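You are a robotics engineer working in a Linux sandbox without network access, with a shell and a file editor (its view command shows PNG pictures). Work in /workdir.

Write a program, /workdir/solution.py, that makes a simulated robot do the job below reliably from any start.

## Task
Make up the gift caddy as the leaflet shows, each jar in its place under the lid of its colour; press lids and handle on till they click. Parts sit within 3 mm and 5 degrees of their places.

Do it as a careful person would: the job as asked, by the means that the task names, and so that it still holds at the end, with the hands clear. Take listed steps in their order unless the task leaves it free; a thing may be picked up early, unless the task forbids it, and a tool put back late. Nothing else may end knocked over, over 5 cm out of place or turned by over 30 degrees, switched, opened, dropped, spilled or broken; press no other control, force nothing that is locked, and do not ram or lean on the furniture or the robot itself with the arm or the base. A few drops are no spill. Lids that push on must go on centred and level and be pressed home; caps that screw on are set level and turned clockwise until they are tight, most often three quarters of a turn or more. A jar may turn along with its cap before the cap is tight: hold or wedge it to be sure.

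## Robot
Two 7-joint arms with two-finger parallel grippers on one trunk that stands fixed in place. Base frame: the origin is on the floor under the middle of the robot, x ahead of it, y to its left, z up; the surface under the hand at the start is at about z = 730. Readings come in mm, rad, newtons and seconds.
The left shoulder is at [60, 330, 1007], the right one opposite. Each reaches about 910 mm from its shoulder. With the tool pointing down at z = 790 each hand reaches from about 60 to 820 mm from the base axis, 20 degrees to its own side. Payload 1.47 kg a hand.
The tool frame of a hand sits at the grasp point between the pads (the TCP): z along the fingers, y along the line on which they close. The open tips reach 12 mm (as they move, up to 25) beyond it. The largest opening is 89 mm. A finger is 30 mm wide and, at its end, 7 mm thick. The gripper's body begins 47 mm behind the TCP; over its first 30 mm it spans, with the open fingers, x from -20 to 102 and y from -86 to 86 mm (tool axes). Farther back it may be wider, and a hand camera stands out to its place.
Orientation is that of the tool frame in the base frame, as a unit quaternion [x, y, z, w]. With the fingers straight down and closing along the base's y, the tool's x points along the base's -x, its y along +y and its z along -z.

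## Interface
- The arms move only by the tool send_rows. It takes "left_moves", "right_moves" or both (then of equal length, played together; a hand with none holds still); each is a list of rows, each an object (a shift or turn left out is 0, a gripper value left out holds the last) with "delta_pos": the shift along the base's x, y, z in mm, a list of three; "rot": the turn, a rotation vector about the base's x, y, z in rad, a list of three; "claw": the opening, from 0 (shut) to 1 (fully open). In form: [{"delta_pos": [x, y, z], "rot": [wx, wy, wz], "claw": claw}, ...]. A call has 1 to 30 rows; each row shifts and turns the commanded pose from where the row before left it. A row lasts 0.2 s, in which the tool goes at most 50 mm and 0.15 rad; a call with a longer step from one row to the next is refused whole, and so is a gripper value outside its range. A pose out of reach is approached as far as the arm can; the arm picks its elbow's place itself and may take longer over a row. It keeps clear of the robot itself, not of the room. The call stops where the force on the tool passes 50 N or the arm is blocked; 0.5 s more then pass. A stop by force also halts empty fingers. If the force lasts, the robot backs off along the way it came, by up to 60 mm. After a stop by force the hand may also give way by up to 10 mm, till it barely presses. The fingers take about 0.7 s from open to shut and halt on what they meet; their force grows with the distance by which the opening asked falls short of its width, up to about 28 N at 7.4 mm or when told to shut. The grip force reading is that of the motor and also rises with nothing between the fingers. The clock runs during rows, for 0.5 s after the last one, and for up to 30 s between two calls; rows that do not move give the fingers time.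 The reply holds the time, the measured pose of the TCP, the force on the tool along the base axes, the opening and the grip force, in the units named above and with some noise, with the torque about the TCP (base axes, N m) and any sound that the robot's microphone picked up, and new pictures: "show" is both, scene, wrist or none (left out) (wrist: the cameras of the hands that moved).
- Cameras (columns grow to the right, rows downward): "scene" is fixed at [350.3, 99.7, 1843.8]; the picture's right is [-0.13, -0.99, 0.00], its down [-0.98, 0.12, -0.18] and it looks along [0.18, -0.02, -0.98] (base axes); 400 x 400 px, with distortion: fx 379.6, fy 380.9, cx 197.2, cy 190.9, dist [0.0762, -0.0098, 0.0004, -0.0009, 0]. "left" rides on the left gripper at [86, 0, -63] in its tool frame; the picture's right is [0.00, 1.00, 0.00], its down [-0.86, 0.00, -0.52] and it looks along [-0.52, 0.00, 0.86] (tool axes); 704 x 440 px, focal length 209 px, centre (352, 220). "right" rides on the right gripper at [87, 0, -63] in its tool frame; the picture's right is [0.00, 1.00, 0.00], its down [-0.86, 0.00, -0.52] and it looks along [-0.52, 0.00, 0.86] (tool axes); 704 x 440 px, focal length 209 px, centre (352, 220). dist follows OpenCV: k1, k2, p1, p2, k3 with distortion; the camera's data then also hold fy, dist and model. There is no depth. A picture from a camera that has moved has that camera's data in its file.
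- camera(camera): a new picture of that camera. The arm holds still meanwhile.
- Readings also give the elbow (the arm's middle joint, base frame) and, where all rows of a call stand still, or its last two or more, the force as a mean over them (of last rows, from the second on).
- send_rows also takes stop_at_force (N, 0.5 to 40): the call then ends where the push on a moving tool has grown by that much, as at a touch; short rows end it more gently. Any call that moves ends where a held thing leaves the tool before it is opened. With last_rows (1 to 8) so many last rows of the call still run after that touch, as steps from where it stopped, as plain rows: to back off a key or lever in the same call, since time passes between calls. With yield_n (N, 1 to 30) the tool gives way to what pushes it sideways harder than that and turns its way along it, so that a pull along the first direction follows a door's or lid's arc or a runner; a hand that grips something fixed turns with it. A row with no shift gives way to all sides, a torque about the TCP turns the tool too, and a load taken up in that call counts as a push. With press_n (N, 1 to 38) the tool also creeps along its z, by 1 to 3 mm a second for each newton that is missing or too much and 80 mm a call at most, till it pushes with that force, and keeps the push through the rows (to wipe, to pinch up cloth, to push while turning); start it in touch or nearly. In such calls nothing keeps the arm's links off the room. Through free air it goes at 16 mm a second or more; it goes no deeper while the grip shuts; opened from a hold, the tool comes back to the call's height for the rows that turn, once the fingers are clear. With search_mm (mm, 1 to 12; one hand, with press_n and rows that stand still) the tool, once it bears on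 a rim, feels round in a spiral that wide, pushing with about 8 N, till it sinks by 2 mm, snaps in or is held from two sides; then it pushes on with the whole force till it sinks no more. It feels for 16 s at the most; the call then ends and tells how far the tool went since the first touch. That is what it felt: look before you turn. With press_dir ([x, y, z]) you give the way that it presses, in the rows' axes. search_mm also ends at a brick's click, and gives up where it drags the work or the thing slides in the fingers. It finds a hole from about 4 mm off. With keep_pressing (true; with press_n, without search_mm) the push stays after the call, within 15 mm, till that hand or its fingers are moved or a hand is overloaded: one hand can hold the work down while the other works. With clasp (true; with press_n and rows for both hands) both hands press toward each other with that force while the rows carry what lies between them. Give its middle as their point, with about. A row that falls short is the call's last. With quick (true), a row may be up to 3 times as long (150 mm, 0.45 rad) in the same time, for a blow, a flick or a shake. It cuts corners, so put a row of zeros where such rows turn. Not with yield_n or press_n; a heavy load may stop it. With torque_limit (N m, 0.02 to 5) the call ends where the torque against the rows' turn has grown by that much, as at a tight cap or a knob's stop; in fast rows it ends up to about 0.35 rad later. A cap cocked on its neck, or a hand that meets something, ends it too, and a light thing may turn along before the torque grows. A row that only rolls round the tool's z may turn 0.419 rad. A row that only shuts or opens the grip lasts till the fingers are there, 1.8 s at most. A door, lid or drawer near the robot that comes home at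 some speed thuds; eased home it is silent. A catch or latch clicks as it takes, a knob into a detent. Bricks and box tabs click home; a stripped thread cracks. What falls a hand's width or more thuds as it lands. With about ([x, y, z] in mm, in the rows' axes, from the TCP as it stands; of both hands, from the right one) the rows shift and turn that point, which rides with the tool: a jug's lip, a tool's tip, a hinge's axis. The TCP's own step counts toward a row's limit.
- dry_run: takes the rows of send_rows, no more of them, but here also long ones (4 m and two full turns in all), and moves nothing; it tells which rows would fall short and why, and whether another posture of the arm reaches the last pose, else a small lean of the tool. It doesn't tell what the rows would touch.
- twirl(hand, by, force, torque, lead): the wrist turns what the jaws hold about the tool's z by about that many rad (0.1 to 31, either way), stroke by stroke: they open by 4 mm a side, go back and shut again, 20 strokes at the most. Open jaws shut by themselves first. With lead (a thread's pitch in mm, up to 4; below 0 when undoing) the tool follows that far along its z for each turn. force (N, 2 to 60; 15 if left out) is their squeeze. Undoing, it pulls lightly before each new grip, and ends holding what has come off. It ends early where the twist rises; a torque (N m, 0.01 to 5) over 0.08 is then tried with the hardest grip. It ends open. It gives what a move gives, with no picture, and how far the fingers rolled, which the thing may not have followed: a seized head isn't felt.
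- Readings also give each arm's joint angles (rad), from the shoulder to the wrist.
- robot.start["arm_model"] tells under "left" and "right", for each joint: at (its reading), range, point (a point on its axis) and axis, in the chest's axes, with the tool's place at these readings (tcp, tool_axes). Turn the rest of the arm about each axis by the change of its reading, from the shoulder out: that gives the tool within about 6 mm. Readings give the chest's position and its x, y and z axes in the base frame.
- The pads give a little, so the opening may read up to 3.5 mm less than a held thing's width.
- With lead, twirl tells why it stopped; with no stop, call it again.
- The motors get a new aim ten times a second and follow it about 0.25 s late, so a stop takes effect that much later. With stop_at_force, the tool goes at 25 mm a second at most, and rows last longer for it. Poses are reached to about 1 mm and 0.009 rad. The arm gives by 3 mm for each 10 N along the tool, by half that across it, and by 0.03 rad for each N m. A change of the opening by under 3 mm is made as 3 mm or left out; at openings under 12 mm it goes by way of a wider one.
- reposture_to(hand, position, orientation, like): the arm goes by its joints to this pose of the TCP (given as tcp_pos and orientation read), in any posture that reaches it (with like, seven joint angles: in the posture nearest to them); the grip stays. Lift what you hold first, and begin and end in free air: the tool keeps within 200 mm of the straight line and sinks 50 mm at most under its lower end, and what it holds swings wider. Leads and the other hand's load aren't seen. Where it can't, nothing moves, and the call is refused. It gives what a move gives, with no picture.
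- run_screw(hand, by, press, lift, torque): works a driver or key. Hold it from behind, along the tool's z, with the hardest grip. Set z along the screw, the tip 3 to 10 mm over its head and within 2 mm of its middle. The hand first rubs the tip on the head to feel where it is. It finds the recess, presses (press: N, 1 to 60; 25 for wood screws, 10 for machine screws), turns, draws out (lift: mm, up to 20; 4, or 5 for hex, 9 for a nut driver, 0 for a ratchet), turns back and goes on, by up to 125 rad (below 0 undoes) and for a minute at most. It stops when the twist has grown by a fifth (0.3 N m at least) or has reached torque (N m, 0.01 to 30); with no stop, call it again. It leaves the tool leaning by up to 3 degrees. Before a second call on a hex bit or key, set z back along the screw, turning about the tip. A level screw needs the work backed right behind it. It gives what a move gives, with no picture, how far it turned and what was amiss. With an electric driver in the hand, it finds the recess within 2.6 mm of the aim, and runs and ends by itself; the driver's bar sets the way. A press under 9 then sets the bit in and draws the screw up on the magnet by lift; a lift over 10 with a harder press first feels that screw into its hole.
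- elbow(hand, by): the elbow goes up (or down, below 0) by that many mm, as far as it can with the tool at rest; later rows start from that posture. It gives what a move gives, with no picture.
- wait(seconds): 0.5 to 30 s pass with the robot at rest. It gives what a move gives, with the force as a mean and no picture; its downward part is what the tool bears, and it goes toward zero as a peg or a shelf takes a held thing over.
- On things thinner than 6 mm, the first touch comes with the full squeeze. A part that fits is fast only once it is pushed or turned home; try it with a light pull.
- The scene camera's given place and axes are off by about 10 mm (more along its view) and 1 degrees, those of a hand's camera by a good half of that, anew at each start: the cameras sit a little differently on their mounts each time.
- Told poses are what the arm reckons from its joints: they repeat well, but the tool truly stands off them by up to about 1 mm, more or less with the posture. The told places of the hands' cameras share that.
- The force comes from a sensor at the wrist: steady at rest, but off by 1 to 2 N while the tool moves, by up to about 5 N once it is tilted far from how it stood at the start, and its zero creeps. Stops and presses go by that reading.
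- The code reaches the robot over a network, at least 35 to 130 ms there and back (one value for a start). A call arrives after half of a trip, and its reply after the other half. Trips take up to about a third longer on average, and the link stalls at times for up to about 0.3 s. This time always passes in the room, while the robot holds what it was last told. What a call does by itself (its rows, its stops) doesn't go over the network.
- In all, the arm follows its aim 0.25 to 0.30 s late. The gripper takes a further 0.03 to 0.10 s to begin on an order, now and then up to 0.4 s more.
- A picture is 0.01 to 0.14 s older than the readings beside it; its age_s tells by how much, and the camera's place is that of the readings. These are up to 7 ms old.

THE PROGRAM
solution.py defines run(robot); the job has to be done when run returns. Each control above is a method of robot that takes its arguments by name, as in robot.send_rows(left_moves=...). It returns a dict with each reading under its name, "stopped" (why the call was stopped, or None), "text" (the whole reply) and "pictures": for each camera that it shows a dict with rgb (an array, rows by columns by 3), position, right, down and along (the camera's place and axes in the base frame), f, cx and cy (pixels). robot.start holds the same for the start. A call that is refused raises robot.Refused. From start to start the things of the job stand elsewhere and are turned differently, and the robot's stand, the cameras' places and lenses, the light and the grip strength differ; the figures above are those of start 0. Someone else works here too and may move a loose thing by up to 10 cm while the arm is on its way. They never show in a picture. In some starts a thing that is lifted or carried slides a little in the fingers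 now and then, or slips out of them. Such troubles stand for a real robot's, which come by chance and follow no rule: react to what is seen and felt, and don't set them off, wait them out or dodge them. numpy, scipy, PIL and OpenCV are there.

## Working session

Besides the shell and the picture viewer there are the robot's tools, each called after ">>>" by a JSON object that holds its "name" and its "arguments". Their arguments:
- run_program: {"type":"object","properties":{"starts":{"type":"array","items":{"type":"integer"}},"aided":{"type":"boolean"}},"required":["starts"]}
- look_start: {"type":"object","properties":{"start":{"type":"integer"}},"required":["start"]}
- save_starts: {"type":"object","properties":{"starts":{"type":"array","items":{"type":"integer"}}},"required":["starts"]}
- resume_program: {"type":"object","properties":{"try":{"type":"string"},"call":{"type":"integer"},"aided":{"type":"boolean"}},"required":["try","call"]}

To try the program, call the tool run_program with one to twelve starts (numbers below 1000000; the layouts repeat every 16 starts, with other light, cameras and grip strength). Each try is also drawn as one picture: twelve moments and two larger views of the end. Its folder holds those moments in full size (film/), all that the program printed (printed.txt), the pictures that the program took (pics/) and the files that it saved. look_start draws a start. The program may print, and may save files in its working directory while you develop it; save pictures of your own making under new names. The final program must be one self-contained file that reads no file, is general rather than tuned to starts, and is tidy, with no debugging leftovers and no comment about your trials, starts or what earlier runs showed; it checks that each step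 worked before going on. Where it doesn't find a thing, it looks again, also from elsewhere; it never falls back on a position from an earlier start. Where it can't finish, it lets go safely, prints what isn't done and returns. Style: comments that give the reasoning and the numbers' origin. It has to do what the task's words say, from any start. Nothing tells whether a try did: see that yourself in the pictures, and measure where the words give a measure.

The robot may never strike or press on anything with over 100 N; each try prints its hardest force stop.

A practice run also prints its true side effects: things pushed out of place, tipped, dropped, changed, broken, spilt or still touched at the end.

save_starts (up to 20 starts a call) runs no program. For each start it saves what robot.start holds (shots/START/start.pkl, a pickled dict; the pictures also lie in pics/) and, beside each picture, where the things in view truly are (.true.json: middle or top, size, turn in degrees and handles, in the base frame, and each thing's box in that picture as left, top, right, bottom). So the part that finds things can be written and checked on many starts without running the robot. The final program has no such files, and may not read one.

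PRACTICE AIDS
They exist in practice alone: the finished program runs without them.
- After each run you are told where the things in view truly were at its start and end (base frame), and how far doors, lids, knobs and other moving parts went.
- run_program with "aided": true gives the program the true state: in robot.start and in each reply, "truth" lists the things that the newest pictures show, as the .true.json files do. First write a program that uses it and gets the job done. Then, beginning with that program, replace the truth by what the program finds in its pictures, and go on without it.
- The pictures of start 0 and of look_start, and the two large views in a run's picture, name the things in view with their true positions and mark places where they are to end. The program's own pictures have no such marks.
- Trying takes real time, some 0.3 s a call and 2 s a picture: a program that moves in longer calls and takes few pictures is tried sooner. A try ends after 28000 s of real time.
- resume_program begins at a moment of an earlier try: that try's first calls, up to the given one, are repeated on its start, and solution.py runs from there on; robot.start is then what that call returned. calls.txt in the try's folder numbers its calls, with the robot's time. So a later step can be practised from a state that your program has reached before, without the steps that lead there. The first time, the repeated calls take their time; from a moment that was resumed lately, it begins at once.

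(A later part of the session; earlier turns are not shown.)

```bash
cd /workdir && cat src/10_geometry.py src/20_kinematics.py src/30_solids.py src/35_kit.py src/40_hand.py
```

```text
import dataclasses
import functools
import itertools

import cv2
import numpy as np
from scipy import fft
from scipy.optimize import least_squares, linear_sum_assignment
from scipy.spatial.transform import Rotation

X, Y, UP = np.eye(3)


# ---------------------------------------------------------------- poses (4 x 4, mm and degrees)

def pose(place=(0, 0, 0), axes=np.eye(3)):
    T = np.eye(4)
    T[:3, :3], T[:3, 3] = axes, place
    return T


def spin(axis, degrees):
    return Rotation.from_rotvec(np.radians(degrees) * np.asarray(axis, float)).as_matrix()


def standing(x, y, z, yaw=0.0):
    return pose((x, y, z), spin(UP, yaw))


def shifted(T, by):
    return pose(T[:3, 3] + by, T[:3, :3])


def raised(T, by):
    return shifted(T, by * UP)


def swung(axis, degrees, pivot):
    """A turn about an axis through the pivot."""
    R = spin(axis, degrees)
    return pose(pivot - R @ pivot, R)


def inverse(T):
    return pose(-T[:3, 3] @ T[:3, :3], T[:3, :3].T)


def carry(T, points):
    """Points moved by T; columns beyond the third ride along unchanged."""
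    points = np.array(points, float)
    points[..., :3] = points[..., :3] @ T[:3, :3].T + T[:3, 3]
    return points


def turn_between(A, B):
    """The rotation vector (base axes, rad) that takes A's axes to B's."""
    return Rotation.from_matrix(B[:3, :3] @ A[:3, :3].T).as_rotvec()


def between(A, B, share):
    turn = Rotation.from_rotvec(share * turn_between(A, B)).as_matrix()
    return pose(A[:3, 3] + share * (B[:3, 3] - A[:3, 3]), turn @ A[:3, :3])


def steps_between(A, B, length):
    """How many steps lead from A to B if each goes at most that many mm, or 3 mrad for each mm."""
    return int(max(np.linalg.norm(B[:3, 3] - A[:3, 3]), np.linalg.norm(turn_between(A, B)) / 0.003) / length) + 1


def yaw_of(T):
    return np.degrees(np.arctan2(T[1, 0], T[0, 0]))


def wrapped(degrees):
    return (degrees + 180) % 360 - 180


def unit(v):
    return v / (np.linalg.norm(v, axis=-1, keepdims=True) + 1e-12)


def tool_axes(yaw, tilt, roll=0):
    """Fingers down with the camera toward yaw; tilt leans the tips that way, roll sideways."""
    return spin(UP, yaw) @ spin(Y, -tilt) @ spin(X, 180 + roll)


# ---------------------------------------------------------------- arm kinematics

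class Linkage:
    """The joints of one arm, from the model that the robot tells at the start."""

    def __init__(self, start, side):
        model = start["arm_model"][side]
        chest = pose(start["chest position"], np.array(start["chest axes"]).T)
        self.zero, self.limits = np.array(model["at"]), np.array(model["range"])
        self.points = carry(chest, model["point"])
        self.axes = unit(np.array(model["axis"]) @ chest[:3, :3].T)
        self.tool = chest @ pose(model["tcp"], np.array(model["tool_axes"]).T)
        self.shoulder = self.points[0]
        # The wrist joint sits behind the TCP and to one side of the tool's axis.
        wrist = carry(inverse(self.tool), self.points[5])
        self.wrist_back, self.wrist_aside = -wrist[2], np.hypot(wrist[0], wrist[1])

    def forward(self, q):
        """The tool's pose, and a point and the direction of each joint's axis."""
        turns = Rotation.from_rotvec(self.axes * (q - self.zero)[:, None]).as_matrix()
        R, t = np.eye(3), np.zeros(3)
        points, axes = np.empty((7, 3)), np.empty((7, 3))
        for i, turn in enumerate(turns):
            points[i], axes[i] = R @ self.points[i] + t, R @ self.axes[i]
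            R = R @ turn
            t = points[i] - R @ self.points[i]
        return pose(t, R) @ self.tool, points, axes

    def stretch(self, T):
        """The least distance from shoulder to wrist joint with which the tool takes this pose."""
        out = T[:3, 3] - self.wrist_back * T[:3, 2] - self.shoulder
        along = out @ T[:3, 2]
        return np.hypot(along, np.linalg.norm(out - along * T[:3, 2]) - self.wrist_aside)

    def follow(self, q, goal, elbow_normal=None):
        """Joints for goal by least joint motion from q, as the robot follows rows; None if there
        are none. With elbow_normal the elbow is also brought into the plane across that."""
        for _ in range(40):
            T, points, axes = self.forward(q)
            # Lengths in metres, so that they weigh about as much as the angles.
            J = np.vstack([np.cross(axes, T[:3, 3] - points).T / 1000, axes.T])
            miss = np.r_[(goal[:3, 3] - T[:3, 3]) / 1000, turn_between(T, goal)]
            arrived = np.linalg.norm(miss) < 5e-4
            if elbow_normal is not None:
                swing = np.cross(axes, points[3] - points) @ elbow_normal * (np.arange(7) < 3)
                J = np.vstack([J, swing / 1000])
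                miss = np.r_[miss, (self.shoulder - points[3]) @ elbow_normal / 1000]
            if arrived and np.linalg.norm(miss) < 2e-3:
                inside = (q > self.limits[:, 0] + 0.05) & (q < self.limits[:, 1] - 0.05)
                return q if inside.all() else None
            step = J.T @ np.linalg.solve(J @ J.T + 1e-5 * np.eye(len(J)), miss)
            q = q + step * min(1, 0.4 / np.abs(step).max())
        return None

    def posture(self, goal):
        """Joints for goal with the elbow up, or None."""
        out = goal[:3, 3] - self.wrist_back * goal[:3, 2] - self.shoulder
        bearing = np.degrees(np.arctan2(out[1], out[0]))
        roll = wrapped(np.degrees(np.arctan2(goal[0, 1], -goal[1, 1])) - bearing)
        sense = np.sign(self.axes[0, 2])
        guess = np.array([sense * np.radians(bearing), 0.4, 0, 1.8, 0, 1.0, -sense * np.radians(roll)])
        # A wall runs along the table's left side: the elbow leans over to the right as far as it
        # takes to stay within the width of the shoulders.
        for lean in (0, 8, 16, 26, 38):
            q = self.follow(guess, goal, spin(unit(out), lean) @ unit(np.cross(UP, out)))
            if q is None or self.forward(q)[1][3, 1] < abs(self.shoulder[1]) - 5:
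                break
        if q is not None and abs(q[2]) > np.pi / 2:
            # Half a turn of joints 1 and 3 with joint 2 mirrored is the same posture, off the limits.
            q[:3] = q[0] - np.pi * np.sign(q[0]), -q[1], q[2] - np.pi * np.sign(q[2])
        return q


# ---------------------------------------------------------------- solids and shapes

class Solid:
    """A box, or a cylinder along its own z, given by its pose and half sizes."""

    def __init__(self, T, half, is_round=False):
        self.T, self.half, self.is_round = T, np.array(half, float), is_round
        self.reach = np.linalg.norm(half)

    def placed(self, T):
        return Solid(T @ self.T, self.half, self.is_round)

    def distance(self, points):
        """How far each point lies outside (below 0: inside)."""
        p = np.abs((points - self.T[:3, 3]) @ self.T[:3, :3])
        if self.is_round:
            over = np.c_[np.hypot(p[:, 0], p[:, 1]), p[:, 2]] - self.half[1:]
        else:
            over = p - self.half
        return np.linalg.norm(np.maximum(over, 0), axis=1) + np.minimum(over.max(axis=1), 0)

    def hides(self, eye, points, grow=0.0):
        """Whether the solid, grown by some mm, cuts the line from the eye to each point."""
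        half = self.half + grow
        start = (eye - self.T[:3, 3]) @ self.T[:3, :3]
        way = (points - eye) @ self.T[:3, :3] + 1e-9
        a, b = (-half - start) / way, (half - start) / way
        enter, leave = np.minimum(a, b), np.maximum(a, b)
        if self.is_round:
            speed = (way[:, :2] ** 2).sum(axis=1)
            nearest = -(way[:, :2] @ start[:2]) / speed
            inside = nearest ** 2 - (start[:2] @ start[:2] - half[0] ** 2) / speed
            chord = np.where(inside > 0, np.sqrt(np.abs(inside)), -1.0)
            enter[:, 0], leave[:, 0] = nearest - chord, nearest + chord
        return np.maximum(enter.max(axis=1), 0) < np.minimum(leave.min(axis=1), 1)

    def skin(self, spacing):
        """Points all over the surface of a box."""
        steps = [np.linspace(-1, 1, int(2 * h / spacing) + 2) for h in self.half]
        grid = np.array(list(itertools.product(*steps)))
        return carry(self.T, grid[np.abs(grid).max(axis=1) == 1] * self.half)


def clearance(skin, solids, enough=30.0):
    """The least gap, up to `enough`, between solids and a body given as rows of point and radius."""
    points, radii = skin[:, :3], skin[:, 3]
    middle = points.mean(axis=0)
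    extent = (np.linalg.norm(points - middle, axis=1) + radii).max() + enough
    near = [solid for solid in solids if np.linalg.norm(solid.T[:3, 3] - middle) < extent + solid.reach]
    return min([(solid.distance(points) - radii).min() for solid in near] + [enough])


def box(x, y, z):
    """A box by its (low, high) along each axis."""
    bounds = np.array([x, y, z], float)
    return Solid(pose(bounds.mean(axis=1)), np.abs(bounds[:, 1] - bounds[:, 0]) / 2)


def cylinder(radius, low, high):
    return tube(radius, (0, 0, low), (0, 0, high))


def tube(radius, a, b):
    """A cylinder from point a to point b."""
    way = np.subtract(b, a, dtype=float)
    axes = Rotation.align_vectors([way], [UP])[0].as_matrix()
    return Solid(pose(a + way / 2, axes), (radius, radius, np.linalg.norm(way) / 2), True)


def ring(count):
    """Cosines and sines of angles spread evenly round a circle."""
    angles = np.linspace(0, 2 * np.pi, count, endpoint=False)
    return np.c_[np.cos(angles), np.sin(angles)]


# An edge is a table with a row every few mm: a point, the direction of the edge there, and a
# radius. With a radius the row stands for the outline of a rod round that line, which lies
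# elsewhere for each viewpoint; the radius's sign tells the side.

def line(*corners, spacing=3.0):
    rows = []
    for a, b in zip(np.array(corners[:-1], float), np.array(corners[1:], float)):
        count = max(1, int(np.linalg.norm(b - a) / spacing))
        rows += [np.r_[a + (b - a) * (i + 0.5) / count, unit(b - a), 0] for i in range(count)]
    return np.array(rows)


def rectangle(x, y, z, spacing=3.0):
    return line(*[(x[i], y[j], z) for i, j in ((0, 0), (1, 0), (1, 1), (0, 1), (0, 0))], spacing=spacing)


def circle(radius, z, x=0.0, y=0.0, spacing=3.0):
    count = int(2 * np.pi * radius / spacing)
    return np.array([(x + radius * c, y + radius * s, z, -s, c, 0, 0) for c, s in ring(count)])


def rod(radius, *corners):
    axis = line(*corners)[:, :6]
    return np.vstack([np.c_[axis, np.full(len(axis), side * radius)] for side in (1, -1)])


class Shape:
    """What a kind of thing fills (solids) and which edges it shows, in its own frame."""

    def __init__(self, solids, edges):
        self.solids, self.edges = solids, np.vstack(edges)
        self.skin = np.c_[self.edges[::2, :3], np.abs(self.edges[::2, 6])]

    def __add__(self, other):
        return Shape(self.solids + other.solids, [self.edges, other.edges])

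    def moved(self, T):
        edges = np.c_[carry(T, self.edges[:, :3]), self.edges[:, 3:6] @ T[:3, :3].T, self.edges[:, 6]]
        return Shape(self.at(T), [edges])

    def at(self, T):
        return [solid.placed(T) for solid in self.solids]


# ---------------------------------------------------------------- the kit
# Each thing's frame has its origin in the middle of its underside, z up. Flat parts and the handle
# run along their x. The caddy's x points away from its card pocket. Sizes are measured on the parts.

TABLE = 730.0
STAND_FLOOR = 4.0       # dividers, card and handle wait in stands, this far above the table


def plate(length, thick, height, notches=(), from_top=True, printed=()):
    """A flat part on edge; each notch is 5 mm wide and reaches half way through its height."""
    a, b = length / 2, thick / 2
    ends = [-a] + [x + side * 2.5 for x in notches for side in (-1, 1)] + [a]
    cut, whole = (height, 0) if from_top else (0, height)
    edges = [line((x, -b, z), (x, b, z), spacing=1) for x in (-a, a) for z in (0, height)]
    for y in (-b, b):
        edges += [line((-a, y, cut), (-a, y, whole), (a, y, whole), (a, y, cut))]
        edges += [line((x0, y, cut), (x1, y, cut)) for x0, x1 in zip(ends[::2], ends[1::2])]
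        edges += [line((x, y, cut), (x, y, height / 2)) for x in ends[1:-1]]
    return Shape([box((-a, a), (-b, b), (0, height))], edges + list(printed))


def block(x, y, z):
    """A box with all its edges."""
    posts = [line((i, j, z[0]), (i, j, z[1])) for i in x for j in y]
    return Shape([box(x, y, z)], posts + [rectangle(x, y, level) for level in z])


LONG_DIVIDER = plate(210, 4, 40, (-36, 36))
SHORT_DIVIDER = plate(138, 4, 40, (0,), from_top=False)
RACK = Shape([box((-65, 65), (-55, 55), (-STAND_FLOOR, 0))]
             + [box((s * 40, s * 62), (-52, 52), (0, 14)) for s in (1, -1)], [rectangle((-65, 65), (-55, 55), -2)])
RACK_SLOTS = (LONG_DIVIDER, pose((0, 40, 0))), (SHORT_DIVIDER, pose()), (SHORT_DIVIDER, pose((0, -40, 0)))
CARD = plate(70, 3, 68)                         # printed on its -y face
CARD_STAND = block((-30, 30), (-12, 12), (-STAND_FLOOR, 14.5))

FLOOR, RIM = 6.0, 46.0                          # heights of the caddy's floor and of its walls
SOCKET_Y, SOCKET_TOP = 123.0, 40.0
POCKET = Shape([box((-84, -76), (-40, 40), (0, 20))],
               [line((-76, -40, z), (-84, -40, z), (-84, 40, z), (-76, 40, z)) for z in (0, 20)])
CADDY = Shape(
    [box((-76, 76), (-112, 112), (0, FLOOR))]
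    + [box((s * 70, s * 76), (-112, 112), (0, RIM)) for s in (1, -1)]
    + [box((-76, 76), (s * 106, s * 112), (0, RIM)) for s in (1, -1)]
    + [box((-11, 11), (s * 112, s * 134), (0, SOCKET_TOP)) for s in (1, -1)],
    [rectangle((-76, 76), (-112, 112), RIM), rectangle((-70, 70), (-106, 106), RIM),
     rectangle((-76, 76), (-112, 112), 0, spacing=6)]
    + [line((x, y, 0), (x, y, RIM)) for x in (-76, 76) for y in (-112, 112)]
    + [line((-11, s * 112, SOCKET_TOP), (-11, s * 134, SOCKET_TOP), (11, s * 134, SOCKET_TOP),
            (11, s * 112, SOCKET_TOP)) for s in (1, -1)]
    + [circle(5.8, SOCKET_TOP, y=s * SOCKET_Y) for s in (1, -1)])

JAR_RADIUS, JAR_HEIGHT = 27.2, 70.0
BAND = (31.0, 56.5)                             # the coloured label round the clear jar
JAR = Shape([cylinder(JAR_RADIUS, 0, 58), cylinder(24.3, 58, JAR_HEIGHT)],
            [circle(JAR_RADIUS, BAND[0]), circle(JAR_RADIUS, BAND[1]), circle(24.3, JAR_HEIGHT, spacing=2),
             rod(JAR_RADIUS, (0, 0, BAND[0]), (0, 0, BAND[1]))])

# A lid is 58 by 14 mm; its edges are rounded, so its outline lies a little inside that.
LID_HEIGHT = 14.0
LID = Shape([cylinder(28.2, 0, 13)], [circle(28.8, 12.8, spacing=2), circle(28.3, 0)])

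BAR = 136.5                                     # height of the handle's grip


def bow(span=SOCKET_Y, height=BAR, bend=34.5, wire=4.8, grip=(43, 8.5)):
    """The handle: a bent rod with a thicker grip (half length, radius) in its middle."""
    arc = [(span - bend + bend * np.cos(a), 0, height - bend + bend * np.sin(a)) for a in np.linspace(0, np.pi / 2, 5)]
    half = np.array([(span, 0, 0), *arc, (grip[0], 0, height)])
    sides = half, half * (-1, 1, 1)
    solids = [tube(wire, a, b) for side in sides for a, b in zip(side, side[1:])]
    edges = [rod(wire, *side) for side in sides] + [circle(wire, 0, x=side[0, 0], spacing=1.5) for side in sides]
    ends = sides[0][-1], sides[1][-1]
    rims = [np.array([(*(end + grip[1] * (c * Y + s * UP)), 0, -s, c, 0) for c, s in ring(20)]) for end in ends]
    return Shape(solids + [tube(grip[1], *ends)], edges + rims + [rod(grip[1], *ends)])


HANDLE = bow()
HANDLE_STAND = Shape(
    [box((-140, 140), (-15, 15), (-STAND_FLOOR, 0))] + [tube(12, (x, 0, 0), (x, 0, 35.5)) for x in (-123, 123)],
    [rectangle((-140, 140), (-15, 15), -2)] + [circle(11.8, 35.5, x=x) for x in (-123, 123)])

# The leaflet's board stands in its frame's x-z plane and leans back with it.
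LEAFLET = Shape([box((-213, 213), (-3, 8), (0, 480))], [line((-210, 0, 300), (-210, 0, 4), (210, 0, 4), (210, 0, 300))])


# ---------------------------------------------------------------- the hand (tool frame)

WIDE_OPEN = 88.8
PAD_WIDTH = 30.0


def tip_length(opening):
    """How far the tips reach beyond the TCP: they swing on 55 mm links, from 12 mm to 25 mm."""
    return np.sqrt(55 ** 2 - (opening / 2 - 8.9) ** 2) - 29.8


def fingers(opening):
    """Each finger as boxes: its 7 mm end, its shank, and the links that flare out behind it."""
    tip, inner = tip_length(opening), opening / 2
    steps = ((0, 12, 7), (12, 42, 14), (42, 60, 30), (60, 85, 45))   # from, to behind the tip; thickness
    return [box((-15, 15), (side * inner, side * (inner + thick)), (tip - back, tip - front))
            for side in (1, -1) for front, back, thick in steps]


HAND_BODY = [
    box((-26, 32), (-55, 55), (-90, -44)),       # housing, front part
    box((-38, 40), (-48, 48), (-190, -90)),      # housing, back part and flange
    box((-58, -33), (-19, 19), (-121, -81)),     # cable box
]
HAND_CAMERA = box((40, 114), (-46, 46), (-102, -60))
CAMERA_AT = np.array([86.0, 0, -64])


@functools.cache
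def hand_skin(opening):
    """Rows of a point on the hand and the radius that it stands for: the finger ends are known
    closely, the rest only to some 4 mm."""
    parts = fingers(opening)
    fine, coarse = parts[:2] + parts[4:6], parts[2:4] + parts[6:] + HAND_BODY + [HAND_CAMERA]
    return np.vstack([np.c_[points, np.full(len(points), radius)]
                      for solids, spacing, radius in ((fine, 8, 0), (coarse, 16, 4))
                      for points in (solid.skin(spacing) for solid in solids)])


def pinch(x, level, yaw, tilt, width):
    """The tool's pose, in a thing's frame, for taking it from above at x. The fingers' lowest
    corner is at the given level, and the more they lean, the nearer that corner they touch."""
    axes, slant = tool_axes(yaw, tilt), np.sin(np.radians(tilt))
    aside = np.clip(18 * slant, -7, 7)
    return pose((x, 0, level + PAD_WIDTH / 2 * abs(slant) - aside * slant) - axes @ (-aside, 0, tip_length(width)), axes)

# The outline of the open fingers' ends as the hand's own camera sees it. Their edges are rounded,
# so it lies a little inside the boxes above.
FINGER_OUTLINE = Shape([], [edge for s in (1, -1) for edge in (
    line((-11, s * 45.8, 12.2), (11, s * 45.8, 12.2), spacing=1),
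    line((-15, s * 44.85, 7), (-15, s * 44.85, -20), spacing=1),
    line((15, s * 47.5, 10.2), (15, s * 50, 10.2), spacing=0.3),
    line((15, s * 52.1, 8), (15, s * 52.1, 2), spacing=0.5))])
```

```bash
cd /workdir && cat src/50_vision.py src/55_calibration.py src/60_search.py src/62_reading.py
```

```text
# ---------------------------------------------------------------- pictures and edge fitting

def lookup(image, pixels):
    """Bilinear values of an image at an array of (column, row) places."""
    flat = pixels.reshape(-1, 2).astype(np.float32)
    # remap takes a table with fewer than 32767 rows and columns.
    table = np.resize(flat, (len(flat) // 512 + 1, 512, 2))
    values = cv2.remap(image, table, None, cv2.INTER_LINEAR, borderMode=cv2.BORDER_REPLICATE)
    return values.reshape(-1, *image.shape[2:])[:len(flat)].reshape(*pixels.shape[:-1], *image.shape[2:])


class View:
    """A hand camera's picture, the camera's pose, and the parts of the hand that stand in it."""

    def __init__(self, picture, camera, blind=()):
        self.rgb, self.camera, self.blind = picture["rgb"], camera, list(blind)
        self.focal = picture["f"]
        # The told centre counts from the picture's corner, array indices from the first pixel's middle.
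        self.centre = np.array([picture["cx"], picture["cy"]]) - 0.5
        self.smooth = cv2.GaussianBlur(self.rgb.astype(np.float32), (0, 0), 0.6)

    @property
    def eye(self):
        return self.camera[:3, 3]

    def project(self, points):
        local = (points - self.eye) @ self.camera[:3, :3]
        return self.centre + self.focal * local[..., :2] / np.maximum(local[..., 2:], 1e-3)

    def rays(self, pixels):
        """Unit rays through pixels, in the camera's own axes."""
        return unit(np.c_[(pixels - self.centre) / self.focal, np.ones(len(pixels))])

    def shows(self, points, others=()):
        pixels = self.project(points)
        seen = ((pixels > 3) & (pixels < np.array(self.rgb.shape[1::-1]) - 4)).all(axis=1)
        for solids, grow in ((self.blind, 1.5), (others, -0.4)):
            for solid in solids:
                seen[seen] = ~solid.hides(self.eye, points[seen], grow)
        return seen

    def clear(self):
        """1 at each pixel that the hand leaves free, else 0."""
        rows, columns = self.rgb.shape[:2]
        pixels = np.mgrid[2:rows:4, 2:columns:4][::-1].reshape(2, -1).T
        free = self.shows(carry(self.camera, 400 * self.rays(pixels))).reshape(rows // 4, -1)
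        return cv2.resize(cv2.erode(free.astype(np.float32), None), (columns, rows))

    def outline(self, edges, T):
        """Where the rows of an edge table lie for this view (base frame), and their directions."""
        points, ways, radii = carry(T, edges[:, :3]), edges[:, 3:6] @ T[:3, :3].T, edges[:, 6:]
        across = np.cross(ways, points - self.eye)
        away = np.linalg.norm(across, axis=1, keepdims=True)
        return points + radii * unit(across) / np.sqrt(np.maximum(1 - (radii / away) ** 2, 0.1)), ways


def nudge(freedom, amounts):
    """A small change of pose along the named freedoms (mm, degrees)."""
    change = dict.fromkeys(("x", "y", "z", "roll", "pitch", "yaw"), 0.0)
    change.update(zip(freedom, amounts))
    values = np.array(list(change.values()))
    return pose(values[:3], Rotation.from_rotvec(np.radians(values[3:])).as_matrix())


PROFILE_STEP = 0.5      # pixels
FAINT_EDGE = 0.035      # change of colour per pixel, as a share of the brightness, that counts half


def edge_profiles(shape, T, views, freedom, others, width):
    """For each visible edge point: how strong an edge the picture shows at each offset across
    it, and how many pixels it moves that way per unit of each freedom."""
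    offsets = np.arange(-width, width + 0.1, PROFILE_STEP)
    solids = shape.at(T) + list(others)
    strengths, slopes = [np.zeros((0, len(offsets) - 2))], [np.zeros((0, len(freedom)))]
    for view in views:
        points, ways = view.outline(shape.edges, T)
        along = view.project(points + ways) - view.project(points)
        # An edge seen nearly end-on covers too few pixels to count.
        seen = view.shows(points, solids) & (np.linalg.norm(along, axis=1) > 0.2)
        if not seen.any():
            continue
        pixels, along = view.project(points[seen]), unit(along[seen])
        normals = along[:, ::-1] * (1, -1)
        across = pixels[:, None] + offsets[:, None] * normals[:, None]
        colours = sum(lookup(view.smooth, across + step * along[:, None]) for step in (-1, 0, 1)) / 3
        change = np.linalg.norm(colours[:, 2:] - colours[:, :-2], axis=2) / (2 * PROFILE_STEP)
        strengths.append(change / (np.linalg.norm(colours, axis=2).mean(axis=1, keepdims=True) + 60))
        moved = [view.project(view.outline(shape.edges[seen], T @ nudge(freedom, step))[0])
                 for step in 0.1 * np.eye(len(freedom))]
        slopes.append(np.array([((m - pixels) * normals).sum(axis=1) / 0.1 for m in moved]).T)
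    return np.vstack(strengths), np.vstack(slopes)


def best_on_grid(strengths, slopes, spans):
    """The change of pose, each freedom within its span, that lays the most points on edges."""
    pace = np.sqrt((slopes ** 2).mean(axis=0)) + 1e-6
    # Steps of about 0.8 pixels, but no more than some 10000 trials in all.
    most = int(10000 ** (1 / len(spans))) // 2
    counts = np.clip(np.ceil(spans * pace / 0.8), 1, most).astype(int)
    trials = np.array(list(itertools.product(*[np.linspace(-s, s, 2 * n + 1) for s, n in zip(spans, counts)])))
    thin = slice(None, None, len(slopes) // 500 + 1)
    scores = strengths[thin] / (strengths[thin] + FAINT_EDGE)
    columns = np.rint(trials @ slopes[thin].T / PROFILE_STEP).astype(int) + scores.shape[1] // 2
    total = scores[np.arange(len(scores)), np.clip(columns, 0, scores.shape[1] - 1)].mean(axis=1)
    # Of two equally good poses take the one nearer the guess.
    return trials[np.argmax(total - 0.01 * ((trials / spans) ** 2).sum(axis=1))]


def nearest_peaks(strengths):
    """Offset (pixels) and trust (0 to 1) of the edge that lies nearest the middle of each profile."""
    left, mid, right = strengths[:, :-2], strengths[:, 1:-1], strengths[:, 2:]
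    offsets = (np.arange(mid.shape[1]) - mid.shape[1] // 2) * PROFILE_STEP
    trust = (mid >= left) * (mid > right) * mid ** 2 / (mid ** 2 + FAINT_EDGE ** 2)
    pick = np.arange(len(mid)), np.argmax(trust / (1 + offsets ** 2), axis=1)
    summit = (right - left) / (2 * (2 * mid - left - right) + 1e-9) * PROFILE_STEP
    return np.where(trust[pick] > 0, offsets[pick[1]] + summit[pick], 0), trust[pick]


def fit(shape, T, views, spans, others=()):
    """Lays a shape's edges on the pictures' edges. spans tells, by freedom in the shape's own
    frame, how far the pose may be off. Gives the pose and its support: the share of the edges
    in view that the pictures bear out, 0 if too little is in view."""
    freedom, spans = list(spans), np.array(list(spans.values()), float)
    strengths, slopes = edge_profiles(shape, T, views, freedom, others, 2)
    if len(slopes) < 12:
        return T, 0.0
    width = min(40, int(np.percentile(np.abs(slopes) @ spans, 90)) + 2)
    amounts = best_on_grid(*edge_profiles(shape, T, views, freedom, others, width), spans)
    for tolerance in (1.0, 0.7, 0.5, 0.5):
        strengths, slopes = edge_profiles(shape, T @ nudge(freedom, amounts), views, freedom, others, 3)
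        if len(slopes) < 12:
            return T, 0.0
        offsets, trust = nearest_peaks(strengths)
        weights = trust / (1 + (offsets / tolerance) ** 2) ** 2
        # A freedom that the pictures hardly show stays near the guess.
        hold = 4 / spans ** 2
        normal = slopes.T @ (slopes * weights[:, None]) + np.diag(hold)
        amounts = amounts + np.linalg.solve(normal, slopes.T @ (weights * offsets) - hold * amounts)
    return T @ nudge(freedom, amounts), float(np.mean(trust * (np.abs(offsets) < 0.8)))


# ---------------------------------------------------------------- finding the camera's true mount

def matched_rays(views):
    """Features that two views share: both views' numbers and the ray in each (camera axes)."""
    sift = cv2.SIFT_create(contrastThreshold=0.02, enable_precise_upscale=True)
    found = []
    for view in views:
        keys, codes = sift.detectAndCompute(cv2.cvtColor(view.rgb, cv2.COLOR_RGB2GRAY), None)
        pixels = np.array([key.pt for key in keys])
        found.append((pixels, np.sqrt(codes / codes.sum(axis=1, keepdims=True))))
    rows = []
    for i, j in itertools.combinations(range(len(views)), 2):
        pairs = cv2.BFMatcher().knnMatch(found[i][1], found[j][1], k=2)
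        clear = [(a.queryIdx, a.trainIdx) for a, b in pairs if a.distance < 0.75 * b.distance]
        first, second = np.array(clear, int).reshape(-1, 2).T
        u, v = found[i][0][first], found[j][0][second]
        # What stays at its place in the picture is part of the hand.
        rows.append(np.c_[np.tile((i, j), (len(u), 1)), views[i].rays(u), views[j].rays(v)][
            np.linalg.norm(u - v, axis=1) > 4])
    return np.vstack(rows)


def crossings(cameras, matches):
    """Where each match's two rays pass each other, and the angle (rad) by which they miss."""
    A, B = cameras[matches[:, 0].astype(int)], cameras[matches[:, 1].astype(int)]
    a = np.einsum("nij,nj->ni", A[:, :3, :3], matches[:, 2:5])
    b = np.einsum("nij,nj->ni", B[:, :3, :3], matches[:, 5:8])
    base, normal = B[:, :3, 3] - A[:, :3, 3], np.cross(a, b)
    square = (normal ** 2).sum(axis=1) + 1e-12
    s, t = ((np.cross(base, ray) * normal).sum(axis=1) / square for ray in (b, a))
    miss = (unit(normal) * base).sum(axis=1) / np.hypot(s, t)
    return A[:, :3, 3] + s[:, None] * a, np.where((s > 60) & (t > 60), miss, 1.0)


def calibrate(pictures, tools, mount):
    """The camera's pose in the tool frame, from pictures taken at the given tool poses with the
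    fingers wide open, starting from the told mount. Also gives points of the room, triangulated.

    The room's features, seen from several sides, fix how the camera is turned but only roughly
    where it sits; the fingers, whose size is known, then fix the place to a few tenths of a mm."""
    views = [View(picture, tool @ mount) for picture, tool in zip(pictures, tools)]
    matches = matched_rays(views)
    points, miss = crossings(np.array([view.camera for view in views]), matches)
    matches = matches[(np.abs(miss) < 0.06) & (np.abs(points[:, 2] - TABLE - 150) < 220)]
    # Of all pictures' median only the hand is left sharp.
    median = dict(pictures[0], rgb=np.median([picture["rgb"] for picture in pictures], axis=0))

    def poses(x):
        changes = x.reshape(-1, 6)
        turns = Rotation.from_rotvec(np.radians(changes[:, 3:])).as_matrix()
        own, *slack = [pose(change[:3], turn) for change, turn in zip(changes, turns)]
        return mount @ own, np.array([tool @ play @ mount @ own for tool, play in zip(tools, slack)])

    def misfit(x, softness, spread):
        pixels = crossings(poses(x)[1], matches)[1] * views[0].focal / softness
        return np.r_[np.sign(pixels) * np.sqrt(np.log1p(pixels ** 2)) * softness / 0.3, x / spread]

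    # Each told tool pose may be off by some 0.5 mm and 0.1 degrees of its own.
    play = np.tile([0.5] * 3 + [0.1] * 3, len(tools))
    x = np.zeros(6 + len(play))
    for softness, place_spread, span in ((8, 15, 0), (3, 15, 0), (1, 15, 7), (0.5, 0.1, 2), (0.5, 0.1, 1)):
        spread = np.r_[[place_spread] * 3, [1.0] * 3, play]
        x = least_squares(misfit, x, args=(softness, spread), x_scale=spread, max_nfev=12).x
        if span:
            mount, x[:6] = poses(x)[0], 0
            off = fit(FINGER_OUTLINE, pose(), [View(median, mount)], dict(x=span, y=span, z=span))[0]
            mount = shifted(mount, -off[:3, 3])
    points, miss = crossings(poses(x)[1], matches)
    return mount, points[np.abs(miss) * views[0].focal < 0.7]


# ---------------------------------------------------------------- searching the table

class Plan:
    """A part of the table as if seen from straight above. Each view is laid onto a level plane;
    only the edges that truly lie at that plane's height fall on each other in all of them."""

    CELL = 2.0

    def __init__(self, views, low, high):
        self.views, self.corner = views, np.array(low, float)
        self.size = tuple(int(n) for n in (np.array(high) - low) / self.CELL)
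        self.places = np.dstack(np.meshgrid(*[np.arange(n) for n in self.size])) * self.CELL + self.corner
        self.edges = functools.cache(self.edges)

    def laid(self, view, z):
        """The view's colours on the plane, and how sharply it sees each cell (0: not at all)."""
        lens = np.array([[view.focal, 0, view.centre[0]], [0, view.focal, view.centre[1]], [0, 0, 1]])
        cells = np.array([[self.CELL, 0, self.corner[0]], [0, self.CELL, self.corner[1]], [0, 0, z], [0, 0, 1]])
        warp = lens @ inverse(view.camera)[:3] @ cells
        colours, clear = (cv2.warpPerspective(image, warp, self.size, flags=cv2.INTER_LINEAR | cv2.WARP_INVERSE_MAP)
                          for image in (view.smooth, view.clear))
        height, aside = view.eye[2] - z, self.places - view.eye[:2]
        ahead = aside @ view.camera[:2, 2] > height * view.camera[2, 2]
        # The solid angle under which the camera sees a cell, scaled to 1 for 300 mm straight below.
        angle = 300 ** 2 * max(height, 0) / ((aside ** 2).sum(axis=2) + height ** 2) ** 1.5
        return colours, (clear * ahead * angle).astype(np.float32)

    def edges(self, z):
        """For each cell a complex number: its size tells how clear an edge lies there at this
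        height, its angle is twice the edge's direction, so that dark and light sides count alike."""
        total, weights = 0, 0.05
        for view in self.views:
            colours, weight = self.laid(view, z)
            dx, dy = (cv2.Sobel(colours, -1, *order, scale=1 / 8) for order in ((1, 0), (0, 1)))
            doubled = ((dy - 1j * dx) ** 2).sum(axis=2)
            strength = np.sqrt(np.abs(doubled)) / (np.linalg.norm(colours, axis=2) + 60)
            total = total + weight * doubled / (np.abs(doubled) + 1e-6) * strength / (strength + FAINT_EDGE)
            weights = weights + weight
        return total / weights

    def places_for(self, shape, base, levels, yaws, count):
        """The likeliest poses of a shape that stands at height base, judged by its level edges
        at the given heights above that."""
        padded = [fft.next_fast_len(n + 80) for n in self.size[::-1]]
        fields = [fft.fft2(self.edges(base + level), padded) for level in levels]
        rows = [shape.edges[(np.abs(shape.edges[:, 2] - level) < 1) & (np.abs(shape.edges[:, 5]) < 0.1)]
                for level in levels]
        scores = []
        for yaw in yaws:
            spectrum = 0
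            for field, edges in zip(fields, rows):
                ways = (edges[:, 3] + 1j * edges[:, 4]) * np.exp(1j * np.radians(yaw))
                points = (edges[:, 0] + 1j * edges[:, 1]) * np.exp(1j * np.radians(yaw)) + 1j * ways * edges[:, 6]
                stencil = np.zeros(padded, np.complex64)
                cells = [np.rint(part / self.CELL).astype(int) for part in (points.imag, points.real)]
                np.add.at(stencil, tuple(cells), ways ** 2 / len(ways) / len(levels))
                spectrum = spectrum + field * np.conj(fft.fft2(stencil))
            scores.append(fft.ifft2(spectrum).real[:self.size[1], :self.size[0]].astype(np.float32))
        best, turn = np.max(scores, axis=0), np.argmax(scores, axis=0)
        peaks = np.argwhere((best == cv2.dilate(best, np.ones((13, 13)))) & (best > 0.03))
        peaks = sorted(map(tuple, peaks), key=lambda cell: -best[cell])[:count]
        return [standing(*self.places[cell], base, yaws[turn[cell]]) for cell in peaks]


# ---------------------------------------------------------------- reading the pictures

# Hue of each colour in degrees (red 0, green 120), with the table taken as white.
HUES = dict(red=1, orange=23, yellow=50, green=124, blue=-140, pink=-28)


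def white_of(view):
    """The colour of the table in this view; most of it is bare."""
    spots = np.array(list(itertools.product(range(330, 850, 20), range(-450, 450, 20), [TABLE])))
    return np.median(lookup(view.smooth, view.project(spots[view.shows(spots)])), axis=0)


def tint(colours):
    """Colours as complex numbers: the angle is the hue, the size the saturation."""
    return colours @ np.exp(2j * np.pi / 3 * np.arange(3)) / (colours.max(axis=-1) + 1e-6)


def tint_at(points, views, solids):
    """The prevailing tint of those points that the views show."""
    tints = np.concatenate([tint(lookup(view.smooth, view.project(points)) / white_of(view))[view.shows(points, solids)]
                            for view in views])
    return np.median(tints.real) + 1j * np.median(tints.imag) if len(tints) else 0j


def hue_error(found, colour):
    return abs(wrapped(np.degrees(np.angle(found)) - HUES[colour]))


def pocket_sign(T, views):
    """Above 0 if the caddy at T has its pocket on its -x side, where it breaks the even look of
    the wall's foot (by 30 % and more; shadows alone make 10 %). 0 if that side is not in view."""
    spots = carry(T, list(itertools.product((-79, -82.5, -85), (-80, -60, 60, 80, -25, -8, 8, 25), [20])))
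    changes = []
    for view in views:
        if view.shows(spots, CADDY.at(T)).all():
            beside, pocket = lookup(view.smooth, view.project(spots)).reshape(3, 2, 4, 3).mean(axis=2).swapaxes(0, 1)
            changes.append(np.linalg.norm(pocket - beside) / np.linalg.norm(beside) - 0.2)
    return np.median(changes) if changes else 0.0


def print_sign(T, views):
    """Above 0 if the card at T has its print on its -y face, whose brightness then varies by
    over 10 %. 0 if that face is not in view."""
    spots = carry(T, list(itertools.product(range(-28, 29, 2), [-2], range(22, 62, 2))))
    greys = [lookup(view.smooth, view.project(spots)).sum(axis=1) for view in views
             if unit(T[:3, 3] - view.eye) @ T[:3, 1] > 0.25 and view.shows(spots).all()]
    return np.median([grey.std() / grey.mean() - 0.07 for grey in greys]) if greys else 0.0


def either_way(T, sign, views):
    """T, or T turned half round, whichever the sign speaks for."""
    return max(T, T @ standing(0, 0, 0, 180), key=lambda turned: sign(turned, views))


def find_leaflet(points, views, near):
    """The leaflet's pose: the steep plane that holds most of the room's points around `near`."""
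    points = points[(points[:, 2] > TABLE + 35) & (np.linalg.norm(points[:, :2] - near[:2], axis=1) < 380)]
    a, b, c = points[np.random.default_rng(0).integers(len(points), size=(3, 400))]
    normals = unit(np.cross(b - a, c - a))
    close = np.abs(normals @ points.T - (normals * a).sum(axis=1, keepdims=True)) < 4
    steep = np.linalg.norm(normals[:, :2], axis=1) > 0.7
    points = points[close[np.argmax(close.sum(axis=1) * steep)]]
    middle = points.mean(axis=0)
    back = np.linalg.svd(points - middle, full_matrices=False)[2][2]
    back = back * np.sign(back[0])
    across = unit(np.cross(back, UP))
    rising = np.cross(across, back)
    foot = middle - rising * (middle[2] - TABLE) / rising[2]
    foot = foot + across * np.mean(np.percentile((points - foot) @ across, (2, 98)))
    return fit(LEAFLET, pose(foot, np.c_[across, back, rising]), views, dict(x=70))[0]


def find_wall(plan):
    """The wall, which stands just beyond the long straight edge of the table on the left."""
    along_x = plan.edges(TABLE).real.mean(axis=1) * (plan.places[:, 0, 1] > 400)
    edge = plan.places[np.argmax(along_x), 0, 1] if along_x.max() > 0.25 else plan.places[-1, 0, 1]
    return box((-500, 1500), (edge + 18, edge + 300), (0, 2000))


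class Clutter:
    """Whatever else lies on the table: the places where no view sees the bare top though no known
    thing hides it. It serves as a solid of a finger's length in height."""

    T, reach, TOP = pose(), np.inf, TABLE + 45

    def __init__(self, plan, known):
        bare = np.zeros(plan.size[::-1], bool)
        for view in plan.views:
            colours, weight = plan.laid(view, TABLE)
            colours = colours / white_of(view)
            bare |= (weight > 0.05) & (np.abs(tint(colours)) < 0.15) & (colours.max(axis=2) > 0.4)
        spots = np.c_[plan.places[~bare], np.full((~bare).sum(), TABLE + 2)]
        hidden = ~np.any([view.shows(spots, known) for view in plan.views], axis=0)
        bare[~bare] = hidden | (np.min([solid.distance(spots) for solid in known], axis=0) < 8)
        bare = cv2.morphologyEx(bare.astype(np.uint8), cv2.MORPH_CLOSE, np.ones((3, 3)))
        self.corner, self.room = plan.corner, cv2.distanceTransform(bare, cv2.DIST_L2, 5) * plan.CELL

    def distance(self, points):
        return np.hypot(lookup(self.room, (points[:, :2] - self.corner) / Plan.CELL), np.maximum(points[:, 2] - self.TOP, 0))
```

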